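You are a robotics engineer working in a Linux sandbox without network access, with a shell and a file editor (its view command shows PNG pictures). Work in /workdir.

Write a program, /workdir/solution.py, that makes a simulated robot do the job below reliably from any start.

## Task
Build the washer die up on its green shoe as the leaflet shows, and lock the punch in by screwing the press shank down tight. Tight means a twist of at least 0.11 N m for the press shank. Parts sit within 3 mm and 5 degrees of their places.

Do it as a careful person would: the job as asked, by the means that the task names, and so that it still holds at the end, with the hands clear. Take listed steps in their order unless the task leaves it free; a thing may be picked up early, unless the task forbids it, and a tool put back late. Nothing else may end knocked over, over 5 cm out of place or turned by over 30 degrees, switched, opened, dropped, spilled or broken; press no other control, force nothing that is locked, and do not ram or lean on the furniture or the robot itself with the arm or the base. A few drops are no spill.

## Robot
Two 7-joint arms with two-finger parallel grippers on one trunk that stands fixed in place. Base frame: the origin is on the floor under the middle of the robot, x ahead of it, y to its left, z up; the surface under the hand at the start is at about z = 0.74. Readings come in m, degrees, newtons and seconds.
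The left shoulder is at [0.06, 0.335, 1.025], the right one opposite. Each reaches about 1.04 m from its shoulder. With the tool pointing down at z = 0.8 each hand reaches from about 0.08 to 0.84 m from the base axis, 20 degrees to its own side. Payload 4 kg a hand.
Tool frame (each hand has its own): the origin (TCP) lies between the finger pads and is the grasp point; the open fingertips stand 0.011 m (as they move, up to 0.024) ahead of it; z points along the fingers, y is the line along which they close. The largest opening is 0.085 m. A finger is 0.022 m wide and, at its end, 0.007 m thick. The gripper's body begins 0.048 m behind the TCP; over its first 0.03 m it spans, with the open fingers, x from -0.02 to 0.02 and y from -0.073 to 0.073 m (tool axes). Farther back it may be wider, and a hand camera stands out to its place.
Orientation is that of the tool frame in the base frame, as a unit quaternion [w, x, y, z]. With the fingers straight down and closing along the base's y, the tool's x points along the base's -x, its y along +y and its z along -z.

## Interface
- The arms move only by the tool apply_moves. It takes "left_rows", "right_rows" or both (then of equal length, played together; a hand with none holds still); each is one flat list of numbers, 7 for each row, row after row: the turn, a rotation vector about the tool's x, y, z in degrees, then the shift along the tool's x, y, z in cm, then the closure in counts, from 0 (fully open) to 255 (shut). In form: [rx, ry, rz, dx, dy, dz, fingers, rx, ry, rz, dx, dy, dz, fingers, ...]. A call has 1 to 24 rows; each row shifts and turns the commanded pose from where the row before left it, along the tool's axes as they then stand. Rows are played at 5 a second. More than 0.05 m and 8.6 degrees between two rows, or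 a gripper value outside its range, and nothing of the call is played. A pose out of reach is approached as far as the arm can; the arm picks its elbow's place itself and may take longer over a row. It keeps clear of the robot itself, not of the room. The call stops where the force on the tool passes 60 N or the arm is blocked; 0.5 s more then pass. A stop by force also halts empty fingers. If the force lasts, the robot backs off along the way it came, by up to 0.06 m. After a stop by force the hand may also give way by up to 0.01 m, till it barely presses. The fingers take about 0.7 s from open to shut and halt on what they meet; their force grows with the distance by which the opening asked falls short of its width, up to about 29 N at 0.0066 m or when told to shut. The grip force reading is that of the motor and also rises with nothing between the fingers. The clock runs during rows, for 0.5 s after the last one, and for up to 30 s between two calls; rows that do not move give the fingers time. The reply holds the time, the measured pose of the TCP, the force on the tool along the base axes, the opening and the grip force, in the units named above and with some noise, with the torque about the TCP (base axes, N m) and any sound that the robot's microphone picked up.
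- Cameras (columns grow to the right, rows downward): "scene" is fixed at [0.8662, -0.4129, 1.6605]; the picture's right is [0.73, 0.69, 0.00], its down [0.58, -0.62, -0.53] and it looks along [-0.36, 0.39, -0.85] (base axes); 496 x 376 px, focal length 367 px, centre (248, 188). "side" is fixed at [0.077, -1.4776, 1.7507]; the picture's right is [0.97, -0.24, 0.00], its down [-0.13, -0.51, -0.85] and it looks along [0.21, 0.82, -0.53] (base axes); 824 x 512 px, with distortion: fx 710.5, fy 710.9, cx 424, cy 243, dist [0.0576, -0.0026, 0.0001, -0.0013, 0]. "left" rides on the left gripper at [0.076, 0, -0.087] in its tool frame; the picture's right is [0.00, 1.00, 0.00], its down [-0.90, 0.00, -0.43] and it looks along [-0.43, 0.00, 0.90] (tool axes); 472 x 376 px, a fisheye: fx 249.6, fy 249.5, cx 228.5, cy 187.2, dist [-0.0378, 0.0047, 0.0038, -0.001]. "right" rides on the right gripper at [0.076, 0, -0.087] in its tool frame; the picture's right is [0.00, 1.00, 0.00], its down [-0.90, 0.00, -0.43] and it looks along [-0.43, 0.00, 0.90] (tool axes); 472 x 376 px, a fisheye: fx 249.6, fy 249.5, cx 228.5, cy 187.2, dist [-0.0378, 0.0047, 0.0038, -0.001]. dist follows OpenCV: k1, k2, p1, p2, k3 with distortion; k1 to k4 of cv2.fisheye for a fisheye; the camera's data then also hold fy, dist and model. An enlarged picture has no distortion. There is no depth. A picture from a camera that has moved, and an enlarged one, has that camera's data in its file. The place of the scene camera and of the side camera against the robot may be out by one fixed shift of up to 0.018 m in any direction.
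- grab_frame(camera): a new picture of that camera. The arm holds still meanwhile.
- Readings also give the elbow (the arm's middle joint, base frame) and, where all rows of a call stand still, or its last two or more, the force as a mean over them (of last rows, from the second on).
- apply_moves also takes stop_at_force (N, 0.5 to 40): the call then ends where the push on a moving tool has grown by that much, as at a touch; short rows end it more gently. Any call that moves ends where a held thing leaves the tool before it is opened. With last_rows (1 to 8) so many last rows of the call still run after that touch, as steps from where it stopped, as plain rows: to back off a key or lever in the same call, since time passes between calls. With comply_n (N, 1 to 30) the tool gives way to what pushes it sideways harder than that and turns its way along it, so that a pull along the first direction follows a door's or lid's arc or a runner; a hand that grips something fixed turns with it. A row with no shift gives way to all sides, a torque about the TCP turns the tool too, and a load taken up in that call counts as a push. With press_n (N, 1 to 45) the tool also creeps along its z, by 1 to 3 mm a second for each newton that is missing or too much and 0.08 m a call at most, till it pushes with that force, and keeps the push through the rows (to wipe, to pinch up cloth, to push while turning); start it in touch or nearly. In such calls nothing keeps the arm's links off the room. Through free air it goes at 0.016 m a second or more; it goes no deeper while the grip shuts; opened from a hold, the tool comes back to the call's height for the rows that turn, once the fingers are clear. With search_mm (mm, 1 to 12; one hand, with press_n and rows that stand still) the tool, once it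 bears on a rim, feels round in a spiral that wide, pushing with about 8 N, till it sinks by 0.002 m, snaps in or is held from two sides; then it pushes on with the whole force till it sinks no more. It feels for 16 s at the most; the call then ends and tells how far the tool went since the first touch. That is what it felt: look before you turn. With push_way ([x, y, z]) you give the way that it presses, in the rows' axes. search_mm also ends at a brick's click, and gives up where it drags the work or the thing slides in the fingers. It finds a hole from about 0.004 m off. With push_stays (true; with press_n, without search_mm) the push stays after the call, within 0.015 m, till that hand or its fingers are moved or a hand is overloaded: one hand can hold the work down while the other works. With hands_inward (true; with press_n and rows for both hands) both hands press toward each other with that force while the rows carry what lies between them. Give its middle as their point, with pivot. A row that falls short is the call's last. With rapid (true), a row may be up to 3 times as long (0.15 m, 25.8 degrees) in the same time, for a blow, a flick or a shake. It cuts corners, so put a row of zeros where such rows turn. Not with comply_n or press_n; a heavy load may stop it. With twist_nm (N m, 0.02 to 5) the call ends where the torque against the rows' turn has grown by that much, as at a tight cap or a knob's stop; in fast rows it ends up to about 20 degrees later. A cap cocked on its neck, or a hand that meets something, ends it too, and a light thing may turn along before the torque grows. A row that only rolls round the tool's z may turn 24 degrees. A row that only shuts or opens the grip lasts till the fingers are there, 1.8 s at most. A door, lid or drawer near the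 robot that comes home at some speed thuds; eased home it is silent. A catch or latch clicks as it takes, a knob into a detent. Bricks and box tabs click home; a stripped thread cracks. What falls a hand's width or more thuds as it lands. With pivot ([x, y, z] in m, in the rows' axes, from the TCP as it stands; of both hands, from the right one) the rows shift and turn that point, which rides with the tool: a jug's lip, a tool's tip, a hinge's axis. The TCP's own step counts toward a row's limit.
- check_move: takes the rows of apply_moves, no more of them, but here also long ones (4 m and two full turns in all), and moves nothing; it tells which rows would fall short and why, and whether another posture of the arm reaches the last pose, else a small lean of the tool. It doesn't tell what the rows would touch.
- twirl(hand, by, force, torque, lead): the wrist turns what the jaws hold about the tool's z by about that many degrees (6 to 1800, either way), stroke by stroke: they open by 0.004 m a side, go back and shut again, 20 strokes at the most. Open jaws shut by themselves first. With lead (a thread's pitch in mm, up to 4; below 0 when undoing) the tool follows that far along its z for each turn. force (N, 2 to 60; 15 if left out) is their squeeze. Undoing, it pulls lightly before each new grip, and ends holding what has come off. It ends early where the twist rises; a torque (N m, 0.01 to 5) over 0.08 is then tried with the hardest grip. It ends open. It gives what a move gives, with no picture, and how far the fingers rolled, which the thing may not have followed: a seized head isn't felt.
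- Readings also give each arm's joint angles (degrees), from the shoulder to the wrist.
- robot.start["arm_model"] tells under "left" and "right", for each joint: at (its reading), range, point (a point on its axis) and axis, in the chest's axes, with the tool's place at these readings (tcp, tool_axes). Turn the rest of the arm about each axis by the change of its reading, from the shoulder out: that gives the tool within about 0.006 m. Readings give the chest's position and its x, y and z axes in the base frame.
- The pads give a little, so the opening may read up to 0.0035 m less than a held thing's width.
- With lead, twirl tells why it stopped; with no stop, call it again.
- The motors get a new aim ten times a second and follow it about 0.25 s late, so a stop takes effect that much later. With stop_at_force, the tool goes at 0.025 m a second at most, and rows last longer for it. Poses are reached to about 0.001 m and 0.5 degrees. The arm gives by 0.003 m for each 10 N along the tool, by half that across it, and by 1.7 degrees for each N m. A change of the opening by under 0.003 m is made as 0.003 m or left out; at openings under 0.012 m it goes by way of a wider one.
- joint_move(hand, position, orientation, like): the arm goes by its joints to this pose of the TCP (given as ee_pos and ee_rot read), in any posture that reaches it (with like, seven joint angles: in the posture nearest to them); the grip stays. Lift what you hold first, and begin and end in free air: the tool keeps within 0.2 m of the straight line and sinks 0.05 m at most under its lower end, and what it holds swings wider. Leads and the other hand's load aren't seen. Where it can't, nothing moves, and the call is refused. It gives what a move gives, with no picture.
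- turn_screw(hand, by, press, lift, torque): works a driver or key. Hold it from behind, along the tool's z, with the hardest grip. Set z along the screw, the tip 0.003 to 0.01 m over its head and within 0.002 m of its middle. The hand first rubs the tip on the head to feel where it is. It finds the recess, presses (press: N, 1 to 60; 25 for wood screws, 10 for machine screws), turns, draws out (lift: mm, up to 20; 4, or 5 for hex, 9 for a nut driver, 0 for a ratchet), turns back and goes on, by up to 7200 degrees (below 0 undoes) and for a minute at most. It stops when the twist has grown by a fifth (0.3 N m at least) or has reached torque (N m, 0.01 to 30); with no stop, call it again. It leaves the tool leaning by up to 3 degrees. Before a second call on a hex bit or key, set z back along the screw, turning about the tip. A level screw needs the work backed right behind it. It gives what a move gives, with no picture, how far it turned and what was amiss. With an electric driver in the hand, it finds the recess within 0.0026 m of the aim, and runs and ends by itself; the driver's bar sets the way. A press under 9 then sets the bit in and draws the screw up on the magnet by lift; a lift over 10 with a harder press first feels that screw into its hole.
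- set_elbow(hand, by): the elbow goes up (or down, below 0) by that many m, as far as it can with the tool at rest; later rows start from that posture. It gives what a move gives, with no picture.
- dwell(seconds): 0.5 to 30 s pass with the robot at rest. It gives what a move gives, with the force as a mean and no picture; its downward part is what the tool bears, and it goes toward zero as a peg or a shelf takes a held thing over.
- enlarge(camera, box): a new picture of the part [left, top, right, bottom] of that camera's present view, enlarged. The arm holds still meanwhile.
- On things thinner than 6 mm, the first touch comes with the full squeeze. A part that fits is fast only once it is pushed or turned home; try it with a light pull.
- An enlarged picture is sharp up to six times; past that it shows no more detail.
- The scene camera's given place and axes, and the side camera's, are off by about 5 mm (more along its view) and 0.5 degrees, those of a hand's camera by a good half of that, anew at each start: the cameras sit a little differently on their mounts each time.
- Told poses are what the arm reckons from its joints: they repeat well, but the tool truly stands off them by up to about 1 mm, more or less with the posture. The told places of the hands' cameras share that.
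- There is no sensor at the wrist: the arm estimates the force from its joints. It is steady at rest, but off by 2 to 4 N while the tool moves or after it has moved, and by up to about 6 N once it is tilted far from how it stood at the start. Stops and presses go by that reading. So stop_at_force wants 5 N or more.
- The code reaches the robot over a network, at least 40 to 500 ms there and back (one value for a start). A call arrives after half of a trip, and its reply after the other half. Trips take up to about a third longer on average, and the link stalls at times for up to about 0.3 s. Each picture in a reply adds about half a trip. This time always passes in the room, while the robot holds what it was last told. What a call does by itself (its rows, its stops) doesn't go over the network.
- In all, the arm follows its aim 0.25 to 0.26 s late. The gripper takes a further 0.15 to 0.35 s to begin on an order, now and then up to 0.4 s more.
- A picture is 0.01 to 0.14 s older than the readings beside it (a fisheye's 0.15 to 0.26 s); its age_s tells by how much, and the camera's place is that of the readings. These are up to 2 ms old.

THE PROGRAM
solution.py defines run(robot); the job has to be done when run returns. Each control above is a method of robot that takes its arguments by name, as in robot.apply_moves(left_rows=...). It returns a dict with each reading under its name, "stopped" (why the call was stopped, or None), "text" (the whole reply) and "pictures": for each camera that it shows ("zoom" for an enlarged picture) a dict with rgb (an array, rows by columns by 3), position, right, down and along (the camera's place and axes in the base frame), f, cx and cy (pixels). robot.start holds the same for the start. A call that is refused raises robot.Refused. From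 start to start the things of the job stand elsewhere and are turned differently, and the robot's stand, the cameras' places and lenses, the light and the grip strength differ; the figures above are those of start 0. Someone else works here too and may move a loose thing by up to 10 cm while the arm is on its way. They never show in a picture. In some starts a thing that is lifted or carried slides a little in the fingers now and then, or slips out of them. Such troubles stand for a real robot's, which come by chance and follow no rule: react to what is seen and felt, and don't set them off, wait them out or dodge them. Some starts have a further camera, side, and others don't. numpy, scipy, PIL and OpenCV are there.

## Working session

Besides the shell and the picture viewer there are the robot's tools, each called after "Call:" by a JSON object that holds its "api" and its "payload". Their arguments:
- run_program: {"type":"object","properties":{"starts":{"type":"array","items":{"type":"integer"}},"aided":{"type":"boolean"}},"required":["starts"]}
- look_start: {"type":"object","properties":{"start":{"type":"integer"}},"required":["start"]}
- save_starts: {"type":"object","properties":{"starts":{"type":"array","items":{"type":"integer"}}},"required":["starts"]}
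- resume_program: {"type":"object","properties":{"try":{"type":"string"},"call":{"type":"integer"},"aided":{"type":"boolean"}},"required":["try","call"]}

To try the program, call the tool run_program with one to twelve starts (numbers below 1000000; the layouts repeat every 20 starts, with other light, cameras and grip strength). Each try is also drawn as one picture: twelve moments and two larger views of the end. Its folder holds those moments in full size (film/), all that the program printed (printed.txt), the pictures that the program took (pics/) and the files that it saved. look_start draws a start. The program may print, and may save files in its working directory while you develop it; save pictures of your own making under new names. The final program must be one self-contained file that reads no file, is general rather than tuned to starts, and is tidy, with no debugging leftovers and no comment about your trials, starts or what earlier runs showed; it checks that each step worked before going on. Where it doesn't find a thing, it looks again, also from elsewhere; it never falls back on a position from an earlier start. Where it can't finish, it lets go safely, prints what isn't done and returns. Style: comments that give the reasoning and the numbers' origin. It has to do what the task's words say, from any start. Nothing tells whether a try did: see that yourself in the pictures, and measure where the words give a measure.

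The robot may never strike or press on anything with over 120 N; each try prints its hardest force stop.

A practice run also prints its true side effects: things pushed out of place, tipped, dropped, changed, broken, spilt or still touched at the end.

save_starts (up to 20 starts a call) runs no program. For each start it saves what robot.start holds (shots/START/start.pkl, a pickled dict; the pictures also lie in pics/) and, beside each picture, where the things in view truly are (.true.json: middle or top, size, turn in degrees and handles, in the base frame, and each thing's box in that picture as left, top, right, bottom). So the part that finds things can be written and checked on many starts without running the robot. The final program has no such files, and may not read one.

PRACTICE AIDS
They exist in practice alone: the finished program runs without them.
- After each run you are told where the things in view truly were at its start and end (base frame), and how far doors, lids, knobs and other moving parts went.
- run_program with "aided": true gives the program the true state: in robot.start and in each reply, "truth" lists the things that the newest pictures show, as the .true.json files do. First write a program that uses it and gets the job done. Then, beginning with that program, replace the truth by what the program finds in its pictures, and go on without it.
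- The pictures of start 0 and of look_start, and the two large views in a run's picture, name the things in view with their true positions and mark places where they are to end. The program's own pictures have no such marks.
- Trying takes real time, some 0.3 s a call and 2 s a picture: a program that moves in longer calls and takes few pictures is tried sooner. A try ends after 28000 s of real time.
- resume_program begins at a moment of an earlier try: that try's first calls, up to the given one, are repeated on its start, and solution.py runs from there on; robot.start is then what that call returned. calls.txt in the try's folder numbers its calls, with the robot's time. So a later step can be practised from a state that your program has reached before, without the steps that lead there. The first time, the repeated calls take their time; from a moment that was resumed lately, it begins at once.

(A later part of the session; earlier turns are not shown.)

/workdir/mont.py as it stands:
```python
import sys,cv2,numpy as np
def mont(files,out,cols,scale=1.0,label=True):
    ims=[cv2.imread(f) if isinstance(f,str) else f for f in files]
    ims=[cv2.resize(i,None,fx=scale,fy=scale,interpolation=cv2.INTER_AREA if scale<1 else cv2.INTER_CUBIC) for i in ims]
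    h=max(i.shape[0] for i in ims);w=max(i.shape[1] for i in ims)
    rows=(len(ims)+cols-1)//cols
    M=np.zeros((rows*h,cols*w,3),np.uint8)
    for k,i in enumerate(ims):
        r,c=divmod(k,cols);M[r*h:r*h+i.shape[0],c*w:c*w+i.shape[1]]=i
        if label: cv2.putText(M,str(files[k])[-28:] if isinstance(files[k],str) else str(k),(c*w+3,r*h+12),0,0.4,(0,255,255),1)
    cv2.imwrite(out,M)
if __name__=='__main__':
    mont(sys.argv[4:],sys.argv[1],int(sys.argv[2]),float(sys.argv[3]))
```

```bash
cd /workdir; ls; cat src/a_geom.py src/b_shapes.py
```

```text
cal.pkl
dev.py
exp.py
explib.py
meas.py
mont.py
pics
runs
shots
showlog.py
solution.py
src
start0
t1.py
t2.py
t3.py
t4.py
v
import itertools

import cv2
import numpy as np
from scipy import fft
from scipy.spatial.transform import Rotation

# ---------------------------------------------------------------- geometry

EX, EY, EZ = np.eye(3)


def unit(v):
    return v / np.maximum(np.linalg.norm(v, axis=-1, keepdims=True), 1e-12)


def turn(axis, degrees):
    return Rotation.from_rotvec(np.radians(degrees) * unit(np.asarray(axis, float))).as_matrix()


def pose(R=np.eye(3), p=(0, 0, 0)):
    T = np.eye(4)
    T[:3, :3], T[:3, 3] = R, p
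    return T


def inverse(T):
    return pose(T[:3, :3].T, -T[:3, :3].T @ T[:3, 3])


def apply(T, points):
    return np.asarray(points, float) @ T[:3, :3].T + T[:3, 3]


def shifted(T, by):
    return pose(T[:3, :3], T[:3, 3] + by)


def nudged(T, step):
    """T moved by step[:3] and turned about its own origin by the rotation vector step[3:]."""
    return pose(Rotation.from_rotvec(step[3:]).as_matrix() @ T[:3, :3], T[:3, 3] + step[:3])


def angle(a, b):
    return np.degrees(np.arccos(np.clip(unit(a) @ unit(b), -1, 1)))


def swing(a, b):
    """The shortest rotation that takes the direction a to b."""
    axis = np.cross(a, b)
    if np.linalg.norm(axis) < 1e-9:
        axis = np.cross(a, EX if abs(a[0]) < 0.9 else EY)
    return turn(axis, angle(a, b))


def yaw_of(T):
    return np.degrees(np.arctan2(T[1, 0], T[0, 0]))


class Shape:
    """A rigid thing: the edges that a camera sees of it, and the solids that it fills.

    boxes:   (x0, x1, y0, y1, z0, z1); their edges are outlines, too
    profile: (radius, z) corners of a turned outline about the z axis, from the bottom up
    rims:    (x, y, z, radius, face z) further circles; a rim shows where its face does
    lines:   further straight edges, as pairs of points
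    bulk:    boxes that take up room but give no edges
    colour:  what the points of swatch (inside the thing) look like in a picture
    """

    def __init__(self, name, boxes=(), profile=(), rims=(), lines=(), bulk=(), step=1.5, colour=None, swatch=()):
        self.name, self.profile, self.step = name, np.array(profile, float).reshape(-1, 2), step
        self.colour, self.swatch = colour, np.array(swatch, float)
        self.boxes = np.array(list(boxes) + list(bulk), float).reshape(-1, 3, 2)
        self.barrels = [(*a, *b) for a, b in zip(profile, profile[1:]) if b[1] > a[1]]
        lines = list(lines)
        for box in self.boxes[:len(boxes)]:
            corners = list(itertools.product(*box))
            lines += [(a, b) for a, b in itertools.combinations(corners, 2)
                      if np.count_nonzero(np.subtract(a, b)) == 1]
        points, tangents, probes = [], [], []
        for a, b in np.array(lines, float).reshape(-1, 2, 3):
            n = max(1, round(np.linalg.norm(b - a) / step / 1.5))
            points.append(a + np.outer((np.arange(n) + 0.5) / n, b - a))
            tangents.append(np.tile(unit(b - a), (n, 1)))
            probes.append(points[-1])
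        for x, y, z, r, face in [(0, 0, z, r, z) for r, z in profile] + list(rims):
            t = np.linspace(0, 2 * np.pi, max(16, round(2 * np.pi * r / step)), endpoint=False)
            points.append(np.c_[x + r * np.cos(t), y + r * np.sin(t), np.full(len(t), z)])
            tangents.append(np.c_[-np.sin(t), np.cos(t), 0 * t])
            probes.append(points[-1] + (face - z) * EZ)
        self.points, self.tangents, self.probes = (np.vstack(v) for v in (points, tangents, probes))
        self.middle = (self.points.min(0) + self.points.max(0)) / 2
        self.radius = np.linalg.norm(self.points - self.middle, axis=1).max()
        self.height = self.points[:, 2].max()

    def hides(self, eye, points, margin=-0.15):
        """Which points lie behind this shape as seen from eye (all in the shape's frame)."""
        ray = points - eye
        ray[np.abs(ray) < 1e-9] = 1e-9
        hidden = np.zeros(len(points), bool)
        for box in self.boxes:
            t0, t1 = (box[:, 0] - margin - eye) / ray, (box[:, 1] + margin - eye) / ray
            enter, leave = np.minimum(t0, t1).max(1), np.maximum(t0, t1).min(1)
            hidden |= np.maximum(enter, 0) < np.minimum(leave, 1)
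        if self.barrels:
            r0, z0, r1, z1 = np.array(self.barrels).T[:, :, None]
            a, b = ray[:, 0] ** 2 + ray[:, 1] ** 2, ray[:, :2] @ eye[:2]
            root = np.sqrt(np.maximum(b * b - a * (eye[:2] @ eye[:2] - (np.minimum(r0, r1) + margin) ** 2), 0))
            t0, t1 = (z0 - margin - eye[2]) / ray[:, 2], (z1 + margin - eye[2]) / ray[:, 2]
            enter = np.maximum((-b - root) / a, np.minimum(t0, t1))
            leave = np.minimum((-b + root) / a, np.maximum(t0, t1))
            hidden |= (np.maximum(enter, 0) < np.minimum(leave, 1)).any(0)
        return hidden

    def outline(self, eye):
        """Points and tangents of the edges and silhouettes that show from eye."""
        points, tangents, probes = [self.points], [self.tangents], [self.probes]
        off, bearing = np.hypot(*eye[:2]), np.arctan2(eye[1], eye[0])
        for r0, z0, r1, z1 in self.barrels:
            if r0 == r1 and z1 - z0 > 3 and off > r0:
                z = np.arange(z0 + 1, z1 - 0.5, self.step)
                for t in bearing + np.arccos(r0 / off) * np.array([-1, 1]):
                    points.append(np.outer(z, EZ) + [r0 * np.cos(t), r0 * np.sin(t), 0])
                    tangents.append(np.tile(EZ, (len(z), 1)))
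                    probes.append(points[-1])
        shows = ~self.hides(eye, np.vstack(probes))
        return np.vstack(points)[shows], np.vstack(tangents)[shows]

    def distance(self, points):
        """Signed distance of points (in the shape's frame) from its solids."""
        overs = [np.abs(points - box.mean(1)) - (box[:, 1] - box[:, 0]) / 2 for box in self.boxes]
        off = np.hypot(points[..., 0], points[..., 1])
        overs += [np.stack([off - max(r0, r1), np.abs(points[..., 2] - (z0 + z1) / 2) - (z1 - z0) / 2], -1)
                  for r0, z0, r1, z1 in self.barrels]
        return np.min([np.linalg.norm(np.maximum(o, 0), axis=-1) + np.minimum(o.max(-1), 0) for o in overs], 0)


class Thing:
    """A shape at a pose in the base frame."""

    def __init__(self, shape, T, score=1.0):
        self.shape, self.T, self.score = shape, T, score

    @property
    def centre(self):
        return apply(self.T, self.shape.middle)

    @property
    def axis(self):
        return self.T[:3, 2]

    def points(self):
        return apply(self.T, self.shape.points)

    def distance(self, points):
        return self.shape.distance(apply(inverse(self.T), points))

    def hides(self, eye, points, margin):
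        back = inverse(self.T)
        return self.shape.hides(apply(back, eye), apply(back, points), margin)


# ---------------------------------------------------------------- the things of the job
# Sizes in mm, measured in close-up pictures. Origins lie in the middle of the underside.

TABLE_Z = 740.0
PILLAR_X = 46.0         # pillar holes, either side of the die's middle
SHOE_TOP = 26.0


def bore(x, y, z, radius, chamfer):
    """The two rims of a chamfered hole in a face that looks up."""
    return [(x, y, z, radius + chamfer, z), (x, y, z - chamfer, radius, z)]


def circle(radius, z, n=8):
    t = np.arange(n) * 2 * np.pi / n
    return np.c_[radius * np.cos(t), radius * np.sin(t), np.full(n, float(z))]


def lattice(xs, ys, zs):
    return np.array(list(itertools.product(xs, ys, zs)), float)


SHOE = Shape("shoe", boxes=[(-72, 72, -42, 42, 0, SHOE_TOP), (-95.7, 95.7, -29.7, 29.7, 0, 10)],
             rims=bore(0, 0, SHOE_TOP, 15.25, 1.25) + bore(-PILLAR_X, 0, SHOE_TOP, 8.1, 1.3)
             + bore(PILLAR_X, 0, SHOE_TOP, 8.1, 1.3),
             bulk=[(76, 92, -8, 8, 10, 17), (-92, -76, -8, 8, 10, 17)],      # the bolts that fix it
             step=2, colour="green", swatch=lattice((-55, -20, 20, 55), (-28, 28), [SHOE_TOP]))
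RING = Shape("die ring", profile=[(14, 0), (15, 1), (15, 19), (14, 20)],
             rims=[(0, 0, 0, 6.5, 0), (0, 0, 20, 6.5, 20)], colour="steel", swatch=circle(10, 10))
PILLAR = Shape("guide pillar", profile=[(6.5, 0), (8, 1.5), (8, 100.5), (6.5, 102)],
               colour="steel", swatch=lattice([0], [0], (4, 25, 77, 98)))
STRIPPER = Shape("stripper plate", boxes=[(-63.7, 63.7, -19.8, 19.8, 0, 10)],
                 rims=bore(0, 0, 10, 6.8, 1.3) + bore(-PILLAR_X, 0, 10, 8.4, 1.3) + bore(PILLAR_X, 0, 10, 8.4, 1.3),
                 colour="black", swatch=lattice((-55, -22, 22, 55), (-13, 13), [9]))
SPRING = Shape("die spring", profile=[(14.7, 0), (14.7, 32)], rims=[(0, 0, 0, 8.9, 0), (0, 0, 32, 8.9, 32)],
               colour="red", swatch=circle(11.5, 16))
PLATE = Shape("punch plate", boxes=[(-66, 66, -21.9, 21.9, 0, 12)], profile=[(12, 12), (12, 20.5), (10.6, 22)],
              rims=bore(0, 0, 22, 6.6, 1.25) + [(x, 0, z, 8.5, z) for x in (-PILLAR_X, PILLAR_X) for z in (0, 12)],
              colour="blue", swatch=lattice((-58, -28, 28, 58), (-15, 15), [11]))
PUNCH = Shape("piercing punch", profile=[(5.6, 0), (6.35, 0.8), (6.35, 58.7), (9, 58.7), (9, 67.6), (7.6, 69)],
              colour="steel", swatch=lattice([0], [0], (30, 55, 62, 67)))
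SHANK = Shape("press shank", profile=[(17.8, 0), (17.8, 25), (16.8, 26), (12.5, 26), (12.5, 31), (10.4, 33),
                                      (10.4, 37), (12.5, 40), (12.5, 48), (10.5, 50)],
              rims=[(0, 0, 0, 14.2, 0), (0, 0, 1.2, 13, 0)], colour="black", swatch=circle(14, 12))
PILLAR_HOLDER = Shape("pillar holder", boxes=[(-66, 66, -92, 92, 0, 14), (-66, 66, 40, 92, 14, 40)],
                      rims=[(x, 66, 40, 9.3, 40) for x in (-44, 44)], step=3,
                      colour="wood", swatch=lattice((-45, 0, 45), (-70, -20, 66), [14]))
PLATE_HOLDER = Shape("plate holder", boxes=[(-74, 74, -104, 104, 0, 14), (-74, 0, 52, 104, 14, 44),
                                            (-28, -20, -96, 42, 14, 23), (20, 28, -96, 42, 14, 23)],
                     rims=[(-37.5, 80, 44, 7.2, 44)], step=3,
                     colour="wood", swatch=[(-55, 65, 44), (-15, 92, 44), (20, 90, 14), (55, 60, 14), (55, 92, 14)])
# The leaflet's board (z along it, its print facing -y) with its ruled lines and its plan of the die.
LEAFLET = Shape("leaflet", boxes=[(-210, 210, 0, 3, 0, 292)], bulk=[(-210, 210, 0, 85, 0, 200)],
                lines=[((-200, 0, z), (200, 0, z)) for z in (8, 100, 188)]
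                + [((x, 0, z), (x, 0, 276)) for x, z in ((-200, 8), (-100, 100), (0, 8), (100, 100), (200, 8))]
                + [((40, 0, z), (157, 0, z)) for z in (13, 84)] + [((x, 0, 24), (x, 0, 73)) for x in (22, 176)],
                step=4, colour="green", swatch=lattice((60, 100, 140), [0], (21, 76)))
LEAFLET_LEAN = 25.0

# Ends alike: these parts fit either way up.
REVERSIBLE = (RING, PILLAR, SPRING, STRIPPER)
```

```bash
cd /workdir; cat src/c_view.py src/d_search.py
```

```text
# ---------------------------------------------------------------- pictures and pose fitting

class View:
    """An enlarged (pinhole) picture. mount is its camera's error, shared by all its pictures."""

    def __init__(self, picture, mount, screens=()):
        self.rgb, self.mount, self.screens = picture["rgb"], mount, list(screens)
        axes = np.array([picture["right"], picture["down"], picture["along"]]).T
        self.told = pose(Rotation.from_matrix(axes).as_matrix(), 1000 * np.array(picture["position"]))
        # The centre is given in pixel-corner coordinates, arrays count from pixel middles.
        self.f, self.c = picture["f"], np.array([picture["cx"], picture["cy"]]) - 0.5
        self.smooth = cv2.GaussianBlur(self.rgb.astype(np.float32), (0, 0), 1.0)

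    @property
    def T(self):
        return self.told @ nudged(np.eye(4), self.mount)

    def project(self, points):
        """Pixels and depths of points of the base frame."""
        v = apply(inverse(self.T), points)
        depth = np.maximum(v[..., 2], 1.0)
        return v[..., :2] / depth[..., None] * self.f + self.c, depth

    def inside(self, pixels, margin=2):
        return ((pixels > margin) & (pixels < np.array(self.rgb.shape[1::-1]) - 1 - margin)).all(-1)

    def sample(self, pixels):
        at = np.asarray(pixels, np.float32)
        grid = at.reshape(at.shape[0], -1, 2)
        return cv2.remap(self.smooth, grid, None, cv2.INTER_LINEAR,
                         borderMode=cv2.BORDER_REPLICATE).reshape(*at.shape[:-1], 3)

    def shows(self, points, others=()):
        """Which points are in the picture and not behind the fingers or other things."""
        good = self.inside(self.project(points)[0])
        eye = self.T[:3, 3]
        for thing, margin in [(t, 1.0) for t in self.screens] + [(t, -0.7) for t in others]:
            good &= ~thing.hides(eye, points, margin)
        return good

    def outline(self, shape, T, others=()):
        points, tangents = shape.outline(apply(inverse(T), self.T[:3, 3]))
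        points, tangents = apply(T, points), tangents @ T[:3, :3].T
        good = self.shows(points, others)
        return points[good], tangents[good]

    def find_edges(self, points, tangents, reach):
        """Looks across each outline point, reach mm either way, for the nearest clear edge.

        Gives the pixel normals, the offsets along them in pixels, the clarity (0 to 1) and the depths.
        """
        at, depth = self.project(points)
        along = unit(self.project(points + 0.1 * tangents)[0] - at)
        normal = along[:, ::-1] * [1, -1]
        span = max(1.6, reach * self.f / depth.mean())
        steps = np.arange(-np.ceil(span) - 2, np.ceil(span) + 3)
        line = at[:, None] + steps[:, None] * normal[:, None]
        left, mid, right = (self.sample(line + s * along[:, None]) for s in (-1.5, 0, 1.5))
        mean = (left + mid + right) / 3
        across = ((mean[:, 2:] - mean[:, :-2]) ** 2).mean(2) / 4
        askew = ((right - left)[:, 1:-1] ** 2).mean(2) / 9
        slope = np.sqrt(np.maximum(across - 2 * askew, 0))
        before, here, after = slope[:, :-2], slope[:, 1:-1], slope[:, 2:]
        # Grain and the table's mottle make slopes of up to about 2 levels a pixel.
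        clarity = here ** 2 / (here ** 2 + 2.5 ** 2) * ((here >= before) & (here > after))
        best = np.argmax(clarity * np.exp(-(steps[2:-2] / span) ** 2), 1)
        k = np.arange(len(at)), best
        bend = np.minimum(before[k] - 2 * here[k] + after[k], -1e-6)
        offset = steps[2:-2][best] + np.clip((before[k] - after[k]) / (2 * bend), -0.5, 0.5)
        return normal, offset, clarity[k], depth


def agreement(shape, T, views, others=()):
    """The share of the shape's outline that the pictures bear out, to 0.5 mm or 1.2 pixels."""
    marks = []
    for view in views:
        points, tangents = view.outline(shape, T, others)
        if len(points) > 5:
            _, offset, clarity, depth = view.find_edges(points, tangents, 0.7)
            marks.append(clarity * np.exp(-(offset / np.maximum(1.2, 0.5 * view.f / depth)) ** 2))
    return np.concatenate(marks).mean() if marks else 0.0


def fit(shape, T, views, sigma, others=(), reaches=(3, 2, 1.4, 1, 0.7, 0.5), mount_sigma=None):
    """Moves the pose T till the shape's outline lies on the pictures' edges.

    sigma says how far T may be out: mm along and degrees about the base's x, y and z. With
    mount_sigma the camera's error is solved for as well (all views of one camera then).
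    """
    to_middle = pose(p=shape.middle)
    T, moved = T @ to_middle, np.zeros(6)
    spread = np.r_[sigma, (1e-6,) * 6 if mount_sigma is None else mount_sigma] * np.tile([1, 1, 1] + [np.pi / 180] * 3, 2)
    for reach in np.repeat(reaches, 2):
        H = np.diag(spread ** -2.0)
        g = -H @ np.r_[moved, np.zeros(6) if mount_sigma is None else views[0].mount]
        for view in views:
            points, tangents = view.outline(shape, T @ inverse(to_middle), others)
            if len(points) < 6:
                continue
            normal, offset, clarity, depth = view.find_edges(points, tangents, reach)
            camera = view.T
            v = apply(inverse(camera), points)
            # How far an edge moves along its normal, in mm at its depth, as its point moves.
            in_camera = np.c_[normal, -(normal * v[:, :2]).sum(1) / depth]
            in_base = in_camera @ camera[:3, :3].T
            J = np.c_[in_base, np.cross(points - T[:3, 3], in_base), -in_camera, -np.cross(v, in_camera)]
            pixel = depth / view.f
            error = offset * pixel
            # Neighbouring points err alike, so each counts for little: 0.3 mm and a pixel.
            weight = clarity / (1 + (error / np.maximum(0.5 * reach, 0.6 * pixel)) ** 2) ** 2 / (0.3 ** 2 + pixel ** 2)
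            H += J.T @ (J * weight[:, None])
            g += J.T @ (weight * error)
        step = np.linalg.solve(H, g)
        T, moved = nudged(T, step[:6]), moved + step[:6]
        if mount_sigma is not None:
            views[0].mount += step[6:]
    T = T @ inverse(to_middle)
    return Thing(shape, T, agreement(shape, T, views, others))


# ---------------------------------------------------------------- finding things

def colour_mask(rgb, colour):
    """Where a picture may show that colour. The limits are wide, as the cameras' casts differ."""
    r, g, b = np.moveaxis(rgb + 4, -1, 0)
    if colour == "red":
        return (r > 1.55 * g) & (r > 1.3 * b) & (b > 0.72 * g)
    if colour == "green":
        return (g > 1.04 * r) & (g > 0.92 * b)
    if colour == "blue":
        return (b > 1.3 * r) & (b > 1.12 * g)
    if colour == "wood":
        return (r > 1.04 * g) & (g > 1.07 * b) & (r < 1.55 * g)
    if colour == "black":
        return ((g < 125) & (b > 0.92 * r) & (g < 1.2 * r)) | (g < 40)
    return ~(colour_mask(rgb, "red") | colour_mask(rgb, "blue") & (r < 0.6 * b))


def colour_share(thing, views):
    points = apply(thing.T, thing.shape.swatch)
    seen = [view.sample(view.project(points)[0])[view.shows(points)] for view in views]
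    seen = np.vstack(seen)
    return colour_mask(seen, thing.shape.colour).mean() if len(seen) else 0.0


class EdgeMap:
    """A picture's sharp edges, blurred to about grain mm, less those that known things account for."""

    def __init__(self, view, grain, colour, known):
        self.view, self.T = view, view.T
        self.scale = min(1.0, 1.5 * (self.T[2, 3] - TABLE_Z) / view.f / grain)
        small = cv2.resize(view.rgb, None, fx=self.scale, fy=self.scale, interpolation=cv2.INTER_AREA)
        small = small.astype(np.float32)
        slopes = []
        for blur in (0.7, 2.2):
            soft = cv2.GaussianBlur(small, (0, 0), blur)
            slopes.append((cv2.Sobel(soft, -1, 1, 0) + 1j * cv2.Sobel(soft, -1, 0, 1)) / 8)
        fine, coarse = ((np.abs(s) ** 2).mean(2) for s in slopes)
        # Shadows and glare are as steep at the coarse scale as at the fine one; things' edges are not.
        strength = np.maximum(fine - 1.3 * coarse, 0) / (fine + 3.5 ** 2)
        # Squaring doubles the angle, so that an edge counts the same whichever side is the brighter.
        way = (slopes[0] ** 2).mean(2) / (fine + 1e-6) * strength
        free = np.ones(fine.shape, np.uint8)
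        for thing in known + view.screens:
            self.blank(free, thing, known)
        field = cv2.GaussianBlur(np.dstack([way.real, way.imag]).astype(np.float32) * free[..., None], (0, 0), 0.9)
        self.field = np.dstack([1.8 * field, free.astype(np.float32)])
        gate = colour_mask(cv2.GaussianBlur(small, (0, 0), 0.7), colour)
        if colour in ("steel", "black"):
            # These have no colour of their own to go by, so an edge has to be within 8 mm as well.
            near = 2 * int(12 / grain) + 1
            gate &= cv2.dilate((np.linalg.norm(field, axis=2) > 0.2).astype(np.uint8), np.ones((near, near))) > 0
        self.gate = np.dstack([gate & (free > 0), np.ones_like(free)]).astype(np.float32)

    def blank(self, free, thing, known):
        shape = thing.shape
        if shape in (SHOE, PILLAR_HOLDER, PLATE_HOLDER, STRIPPER, PLATE):    # something may lie on these
            points, _ = self.view.outline(shape, thing.T, [k for k in known if k is not thing])
            for pixel in self.pixels(points, np.zeros((1, 3)))[0] if len(points) else ():
                cv2.circle(free, np.round(pixel).astype(int), 2, 0, -1)
            return
        solids = [lattice(*box) for box in shape.boxes[:1 if shape is LEAFLET else None]]
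        for corners in solids or [shape.points]:
            pixels = self.pixels(apply(thing.T, corners), np.zeros((1, 3)))[0]
            hull = cv2.convexHull(np.clip(pixels, -9999, 9999).round().astype(np.int32))
            cv2.fillConvexPoly(free, hull, 0)
            cv2.polylines(free, [hull], True, 0, 3)

    def pixels(self, points, shifts):
        """Where the points fall in this map, for each of the shifts."""
        v = (shifts @ self.T[:3, :3]).astype(np.float32).T[:, :, None] \
            + apply(inverse(self.T), points).astype(np.float32).T[:, None]
        zoom = np.float32(self.view.f * self.scale) / np.maximum(v[2], 1)
        c = ((self.view.c + 0.5) * self.scale - 0.5).astype(np.float32)
        return np.dstack([v[0] * zoom + c[0], v[1] * zoom + c[1]])

    def colour_votes(self, points, shifts):
        return cv2.remap(self.gate, self.pixels(points, shifts), None, cv2.INTER_NEAREST).sum(1)

    def edge_votes(self, shape, T, shifts):
        """For each shift of the pose T: how much of the outline has an edge, and how much is in view."""
        points, tangents = shape.outline(apply(inverse(T), self.T[:3, 3]))
        pick = np.linspace(0, len(points) - 1, 80).astype(int)
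        points, tangents = apply(T, points[pick]), tangents[pick] @ T[:3, :3].T
        along = unit(self.view.project(points + 0.1 * tangents)[0] - self.view.project(points)[0])
        wanted = -(along @ [1, 1j]) ** 2
        found = cv2.remap(self.field, self.pixels(points, shifts), None, cv2.INTER_LINEAR)
        return np.c_[found[..., 0] @ wanted.real + found[..., 1] @ wanted.imag, found[..., 2].sum(1)] / 80


def resting(shape, tilts, spacing, floors=(0,)):
    """Poses at x = y = 0 with the lowest point on each floor, some spacing mm apart at the shape's ends."""
    round_, rests = not len(shape.boxes), []
    for tilt in tilts:
        lever = shape.radius * (abs(np.sin(np.radians(tilt))) if round_ else 1)
        span = 180 if shape in (SHOE, STRIPPER, PLATE) or (shape in REVERSIBLE and tilt == 90) else 360
        for yaw in np.linspace(0, span, max(1, int(np.radians(span) * lever / spacing)), endpoint=False):
            R = turn(EZ, yaw) @ turn(EY, tilt)
            middle = R @ shape.middle
            rests += [pose(R, [-middle[0], -middle[1], TABLE_Z + floor - (shape.points @ R[2]).min()])
                      for floor in floors]
    return rests


def search(shape, rests, area, views, grain, known=(), keep=5, apart=15):
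    """The best matches of a shape, in any of the poses rests, within area (x0, x1, y0, y1)."""
    maps = [EdgeMap(view, grain, shape.colour, list(known)) for view in views]
    height = np.mean([apply(T, shape.swatch)[:, 2].mean() for T in rests])
    # The outline is worked out once a tile, as it changes little within one.
    xs, ys = (np.arange(lo, hi + 1e-6, grain) for lo, hi in (area[:2], area[2:]))
    hits = []
    for tile_x, tile_y in itertools.product(np.array_split(xs, -(-len(xs) // 32)), np.array_split(ys, -(-len(ys) // 32))):
        centre = np.array([tile_x.mean(), tile_y.mean(), 0])
        shifts = lattice(tile_x, tile_y, [0]) - centre
        glance = lattice(*[np.linspace(-1, 1, 3) * 0.6 * shape.radius] * 2, [height]) + centre
        votes = [m.colour_votes(glance, shifts[::3]).sum(0) for m in maps]
        near = sorted((m for m, v in zip(maps, votes) if v[1] > 0), key=lambda m: -votes[maps.index(m)][1])[:3]
        if not near or sum(v[0] for v in votes) < 3:
            continue
        for rest in rests:
            T = shifted(rest, centre)
            right, seen = sum(m.colour_votes(apply(T, shape.swatch), shifts) for m in near).T
            likely = shifts[(right >= 0.55 * seen) & (seen >= 0.5 * len(shape.swatch))]
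            if len(likely):
                edges, in_view = sum(m.edge_votes(shape, T, likely) for m in near).T
                marks = edges / (in_view + 0.4)         # a glimpse counts for less than a full view
                hits.append(Thing(shape, shifted(T, likely[marks.argmax()]), marks.max()))
    best = []
    for hit in sorted(hits, key=lambda h: -h.score):
        if len(best) < keep and all(np.linalg.norm(hit.points() [::7] - b.points()[::7], axis=1).mean() > 0 and
                                    np.linalg.norm(hit.centre - b.centre) > apart or
                                    (apart < 15 and angle(hit.axis, b.axis) > 18) for b in best):
            best.append(hit)
    return best
```

```bash
cd /workdir; cat dev.py explib.py exp.py t4.py; ls runs
```

```text
import pickle,glob,numpy as np,cv2,time,sys
from mont import mont
for f in sorted(glob.glob('/workdir/src/[a-y]_*.py')): exec(compile(open(f).read(),f,'exec'),globals())
np.set_printoptions(precision=2,suppress=True,linewidth=170)
def load(s):
    d=sorted(glob.glob(f'/workdir/runs/00[4-6]_start{s}'))[-1]; return pickle.load(open(d+'/log.pkl','rb'))
STARTS=[17]+[s for s in range(20,40) if s!=37]
def draw(view,things,scale=2,others=(),txt='',crop=None):
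    im=cv2.resize(view.rgb[...,::-1].copy(),None,fx=scale,fy=scale,interpolation=cv2.INTER_CUBIC)
    for t in things:
        p,_=view.outline(t.shape,t.T,others)
        if len(p):
          for u in view.project(p)[0]: cv2.circle(im,tuple(int(x) for x in np.round(((u+.5)*scale-.5)*16)),12,(0,255,0),-1,cv2.LINE_AA,4)
    if crop is not None:
        u=view.project(things[0].points())[0]*scale; a=np.maximum(u.min(0)-crop,0).astype(int); b=(u.max(0)+crop).astype(int); im=im[a[1]:b[1],a[0]:b[0]].copy()
    cv2.putText(im,txt,(3,16),0,.55,(0,255,255),1)
    return im
def fitdims(build,d0,sets,iters=4,reach=0.8,verbose=True,ms=None):
    """sets: list of [T,views,sigma]; alternates pose fits and a joint step of dims + poses"""
    d=dict(d0);keys=list(d)
    for it in range(iters):
        S=build(**d);H=np.eye(len(keys))*1e-1;g=np.zeros(len(keys))
        Ss=[build(**{**d,k:d[k]+1e-4}) for k in keys]
        for st in sets:
            st[0]=fit(S,st[0],st[1],st[2],reaches=(2.5,1.5,reach),mount_sigma=ms).T
            Js=[];es=[];ws=[]
            for v in st[1]:
                eye=apply(inverse(st[0]),v.T[:3,3]); p,t=S.outline(eye); P=apply(st[0],p);ok=v.shows(P)
                if ok.sum()<6: continue
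                n,off,cl,dep=v.find_edges(P,t@st[0][:3,:3].T,reach); u=v.project(P)[0];px=dep/v.f
                cols=[]
                for S2 in Ss:
                    p2,_=S2.outline(eye)
                    cols.append(((v.project(apply(st[0],p2))[0]-u)*n).sum(1)/1e-4*px if len(p2)==len(p) and np.abs(p2-p).max()<.01 else np.zeros(len(p)))
                for k in range(6):
                    e=np.zeros(6);e[k]=1e-4
                    cols.append(((v.project(apply(nudged(st[0],e),p))[0]-u)*n).sum(1)/1e-4*px)
                if ms is not None:
                  for k in range(6):
                    v.mount[k]+=1e-5;cols.append(((v.project(P)[0]-u)*n).sum(1)/1e-5*px);v.mount[k]-=1e-5
                Js.append(np.array(cols).T[ok]);es.append((off*px)[ok]);ws.append((cl/(1+(off*px/(reach/2))**2)**2/(0.09+px**2))[ok])
            if not Js: continue
            J=np.vstack(Js);e=np.concatenate(es);w=np.concatenate(ws);n=len(keys)
            A=J.T@(J*w[:,None]);b=J.T@(w*e);pr=(np.array(st[2])*[1,1,1,.0175,.0175,.0175])**-2.
            if ms is not None:
                pm=(np.array(ms)*[1,1,1,.0175,.0175,.0175])**-2.;pr=np.r_[pr,pm];b[-6:]-=pm*st[1][0].mount
            A[n:,n:]+=np.diag(pr)
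            K=A[:n,n:]@np.linalg.inv(A[n:,n:]);H+=A[:n,:n]-K@A[n:,:n];g+=b[:n]-K@b[n:]
        s=np.linalg.solve(H,g)
        for k,x in zip(keys,s): d[k]+=x
    if verbose: print({k:round(float(x),2) for k,x in d.items()})
    return d
def shoe0():
    L,W,H,s,rp,rh,cp,ch=72,42,26,46,15.25,8.1,1.25,1.3
    rims=[(0,0,H,rp+cp,H),(0,0,H-cp,rp,H)]+[r for x in(-s,s) for r in ((x,0,H,rh+ch,H),(x,0,H-ch,rh,H))]
    return Shape('shoe',boxes=[(-L,L,-W,W,0,H),(-95.7,95.7,-29.7,29.7,0,10)],rims=rims)
def calib0(V,zs=10):
    S=shoe0();v=V[0];im=v.smooth;mask=((im[...,1]>1.15*im[...,0])&(im[...,1]>.95*im[...,2])).astype(np.uint8)
    n,lab,st,c=cv2.connectedComponentsWithStats(mask);k=1+np.argmax(st[1:,4])
    r=v.T[:3,:3]@np.r_[(c[k]-v.c)/v.f,1];p=v.T[:3,3]+r*(760-v.T[2,3])/r[2]
    T=fit(S,pose(turn(EZ,90),[p[0],p[1],740]),V[:1],[10,10,.1,.01,.01,5],reaches=(8,5,3,2)).T
    return fit(S,T,V,[10,10,zs,.01,.01,5],reaches=(6,4,3,2,1.4,1,.7,.5),mount_sigma=[2,2,3.5,.3,.3,.3])
def rect(v,o,ex,ey,w,h,ppm=6,grid=10):
    xs=(np.arange(int(w*ppm))/ppm-w/2);ys=(np.arange(int(h*ppm))/ppm-h/2)
    P=o+xs[None,:,None]*np.array(ex)+ys[:,None,None]*np.array(ey)
    u=v.project(P)[0].astype(np.float32)
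    im=cv2.remap(v.rgb[...,::-1].copy(),u,None,cv2.INTER_CUBIC); ov=im.copy()
    for k in range(-40,41):
        x=int(round((k*grid+w/2)*ppm));y=int(round((k*grid+h/2)*ppm))
        cv2.line(ov,(x,0),(x,9999),(255,255,0),1);cv2.line(ov,(0,y),(9999,y),(255,255,0),1)
        cv2.putText(im,str(k*grid),(x+2,10),0,.35,(0,255,255));cv2.putText(im,str(k*grid),(0,y-2),0,.35,(0,255,255))
    return cv2.addWeighted(im,.8,ov,.2,0)
def data(s):
    L=load(s);C=pickle.load(open('/workdir/cal.pkl','rb'))[s]
    for l in L[:-1]: l['v']=View(l['pic'],C[l['h']][0].copy())
    return L,C
def truth(L,name): return [t for t in L[-1]['T'] if t['name']==name]
import numpy as np, cv2, pickle, os, time
from scipy.spatial.transform import Rotation as Rot
def q2R(q): return Rot.from_quat([q[1],q[2],q[3],q[0]]).as_matrix()
def Rz(a): return Rot.from_euler('z',a,degrees=True).as_matrix()
DOWN=np.diag([-1.,1,-1])
def ori(yaw=0,pitch=0): return Rz(yaw)@DOWN@Rot.from_euler('y',pitch,degrees=True).as_matrix()
class B:
    def __init__(s,robot):
        s.r=robot; s.st=dict(robot.start); s.grip={'left':0,'right':0}; s.log=[]
        s.fe={h:robot.start['pictures'][h] for h in ('left','right')} if 'left' in robot.start.get('pictures',{}) else None
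    def upd(s,r):
        s.st.update({k:v for k,v in r.items() if k!='pictures'}); return r
    def pose(s,h): return np.array(s.st[h+'_ee_pos']),q2R(s.st[h+'_ee_rot'])
    def rows(s,h,p,R,step=0.04,ang=8,g=None):
        p0,R0=s.pose(h); R=R0 if R is None else R
        rv=Rot.from_matrix(R0.T@R).as_rotvec(degrees=True)
        n=int(max(1,np.ceil(np.linalg.norm(p-p0)/step),np.ceil(np.linalg.norm(rv)/ang)))
        out=[];Rc=R0
        for i in range(n):
            out.append(list(rv/n)+list(Rc.T@(p-p0)/n*100)+[s.grip[h] if g is None else g])
            Rc=Rc@Rot.from_rotvec(rv/n,degrees=True).as_matrix()
        return out
    def move(s,h,p,R=None,step=0.04,ang=8,**kw):
        rows=s.rows(h,np.array(p,float),R,step,ang)
        for i in range(0,len(rows),24):
            r=s.upd(s.r.apply_moves(**{h+'_rows':[float(x) for row in rows[i:i+24] for x in row]},**kw))
            if r['stopped']: print('STOP',r['stopped']);break
        return r
    def fingers(s,h,g,n=1):
        s.grip[h]=g
        return s.upd(s.r.apply_moves(**{h+'_rows':[0,0,0,0,0,0,g]*n}))
    def cam(s,h):
        p,R=s.pose(h)
        A=np.array([[0,1,0],[-0.9028,0,-0.43],[-0.43,0,0.9028]])
        return p+R@np.array([0.076,0,-0.087]),A@R.T
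    def zoom(s,h,pt,rad,tag=''):
        c,A=s.cam(h); v=A@(np.array(pt)-c); d=np.linalg.norm(v)
        th=np.arccos(v[2]/d); u=v[:2]/np.linalg.norm(v[:2])*th*(1-0.0378*th*th)*249.6+[228.5,187.2]
        w=rad/d*249.6
        box=[max(0,u[0]-w),max(0,u[1]-w),min(472,u[0]+w),min(376,u[1]+w)]
        r=s.r.enlarge(camera=h,box=[int(round(x)) for x in box])
        z=r['pictures']['zoom']
        s.log.append(dict(tag=tag,h=h,pic=z,pose=s.pose(h),truth=r.get('truth'),gap=s.st[h+'_finger_gap'],box=box))
        return z
    def view(s,h,pt,dist,yaw=0,pitch=0,off=8):
        """camera looks at pt from dist; off degrees above its axis"""
        R=ori(yaw,pitch); a=np.radians(25.47-off)
        p=np.array(pt)-R@(np.array([0.076,0,-0.087])+dist*np.array([-np.sin(a),0,np.cos(a)]))
        s.move(h,p,R); 
    def save(s,name='log.pkl'): pickle.dump(s.log,open(name,'wb'))
    def true(s,name): return [t for t in s.r.start['truth'] if t['name']==name]
def both(b,pl,pr,Rl,Rr):
    L=b.rows('left',np.array(pl),Rl);R=b.rows('right',np.array(pr),Rr)
    n=max(len(L),len(R))+2
    L+=[[0]*6+[b.grip['left']]]*(n-len(L));R+=[[0]*6+[b.grip['right']]]*(n-len(R))
    r=b.upd(b.r.apply_moves(left_rows=[float(x) for r in L for x in r],right_rows=[float(x) for r in R for x in r]))
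    if r['stopped']: print('STOP',r['stopped'])
def box(b,h,bx,tag):
    r=b.r.enlarge(camera=h,box=bx); z=r['pictures']['zoom']
    b.log.append(dict(tag=tag,h=h,pic=z,pose=b.pose(h),truth=r.get('truth'),gap=b.st[h+'_finger_gap'],box=bx)); return z
def settle(b): b.upd(b.r.dwell(seconds=0.6))
def run(robot):
    b=B(robot); T={}
    for t in robot.start['truth']: T[t['name'],tuple(t['centre'])]=t
    best=(0,None)
    for x,pitch,yl,yr in ((0.41,0,0.13,-0.39),(0.41,0,0.39,-0.13),(0.62,-8,0.39,-0.13),(0.62,-8,0.13,-0.39)):
        both(b,[x,yl,1.07],[x,yr,1.07],ori(0,pitch),ori(0,pitch))
        for h in ('left','right'):
            z=box(b,h,[114,10,344,240],'survey')
            for t in b.log[-1]['truth']: T[t['name'],tuple(t['centre'])]=t
            im=z['rgb'].astype(float); m=((im[...,1]>1.12*im[...,0])&(im[...,1]>0.97*im[...,2])&(im[...,1]>1.2*im[...,0])&(im[...,1]>0.85*np.median(im[...,1]))&(im[...,1]>70)).astype(np.uint8)
            n,lab,s,c=cv2.connectedComponentsWithStats(m)
            if n>1:
                k=1+np.argmax(s[1:,4])
                if s[k,4]>best[0]:
                    d=np.array([(c[k,0]-z['cx'])/z['f'],(c[k,1]-z['cy'])/z['f'],1])@np.array([z['right'],z['down'],z['along']])
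                    best=(s[k,4],z['position']+d*(0.765-z['position'][2])/d[2])
    shoe=best[1]; print('shoe',shoe)
    park={'left':[0.40,0.42,1.07],'right':[0.40,-0.45,1.07]}
    both(b,park['left'],park['right'],ori(),ori())
    for h,sg in (('left',1),('right',-1)):
        for k,t in T.items():
            p=np.array(t['centre'])
            if t['name'] not in ('die ring','die spring','piercing punch','press shank') or (p[1]>0)!=(sg>0): continue
            for dy in (-0.09,0.09):
                b.move(h,[np.clip(p[0]+0.0,0.36,0.6),p[1]+dy+sg*0.03,1.05],ori()); settle(b); b.zoom(h,p,0.055,t['name']); b.log[-1]['thing']=t
        b.move(h,[shoe[0],shoe[1]+sg*0.05,1.0],ori())
        for yaw,pitch,dist in ((0,0,0.24),(0,-25,0.26),(60,10,0.24),(120,-15,0.30),(180,0,0.24)):
            b.view(h,shoe,dist,sg*yaw,pitch); settle(b); b.zoom(h,shoe,0.11,'shoe'); b.log[-1]['q']=b.st[h+'_joint angles']
        b.move(h,[shoe[0],shoe[1]+sg*0.05,1.0],ori(sg*90))
        b.move(h,park[h],ori())
        for g,bx in ((0,[85,205,165,285]),(0,[295,205,375,285]),(180,[180,190,280,290])):
            b.fingers(h,g,3); box(b,h,bx,'fingers')
        b.fingers(h,0,1)
    b.log.append(dict(tag='truth',T=list(T.values()),shoe=shoe,start={k:v for k,v in robot.start.items() if k!='pictures'}))
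    b.save()
from dev import *
AREA=(200,880,-600,600)
def tr(L,n): return [np.array(t['centre'])*1000 for t in truth(L,n)]
FLAT=[5,5,1,.01,.01,4]
for s in map(int,sys.argv[1:]) if len(sys.argv)>1 else STARTS:
    L,C=data(s);V=[View(l['pic'],np.zeros(6)) for l in L if l['tag']=='survey'];known=[];out=f'{s}:'
    t0=time.time()
    for S,fl,g in((SHOE,0,4),(PLATE,23,3),(STRIPPER,23,3),(PLATE_HOLDER,0,4),(PILLAR_HOLDER,0,4),(LEAFLET,0,5)):
        t1=time.time();area=AREA
        rests=resting(S,[0],1.6*g,[fl])
        if S is LEAFLET: rests=[pose(turn(EZ,y)@turn(EX,-LEAFLET_LEAN),[0,0,740]) for y in np.arange(-130,-50,2)];area=(520,950,-300,600)
        hs=search(S,rests,area,V,g,known,keep=3)
        fs=[fit(S,h.T,V,FLAT,known,reaches=(6,4,3,2)) for h in hs]
        if not fs: out+=f' {S.name} NONE';continue
        k=int(np.argmax([f.score for f in fs]));f=fs[k];known.append(f)
        T=tr(L,{'leaflet':'washer die leaflet'}.get(S.name,S.name))
        c=f.centre if S is not LEAFLET else f.T[:3,3]+96.5*unit(f.T[:3,1]*[1,1,0])
        e=np.linalg.norm((c-(T[0] if T else C['left'][1][:3,3]))[:2]) if T or S is SHOE else -1
        out+=f' | {S.name[:3]+S.name[-3:]} e{e:.0f} k{k} {hs[0].score:.2f}/{hs[1].score if len(hs)>1 else 0:.2f} f{f.score:.2f} {time.time()-t1:.0f}s'
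    print(out,flush=True)
002_start16
003_start0
004_start14
004_start17
005_start20
005_start21
005_start22
005_start23
005_start24
005_start25
005_start26
005_start27
005_start28
005_start29
006_start30
006_start31
006_start32
006_start33
006_start34
006_start35
006_start36
006_start38
006_start39
```

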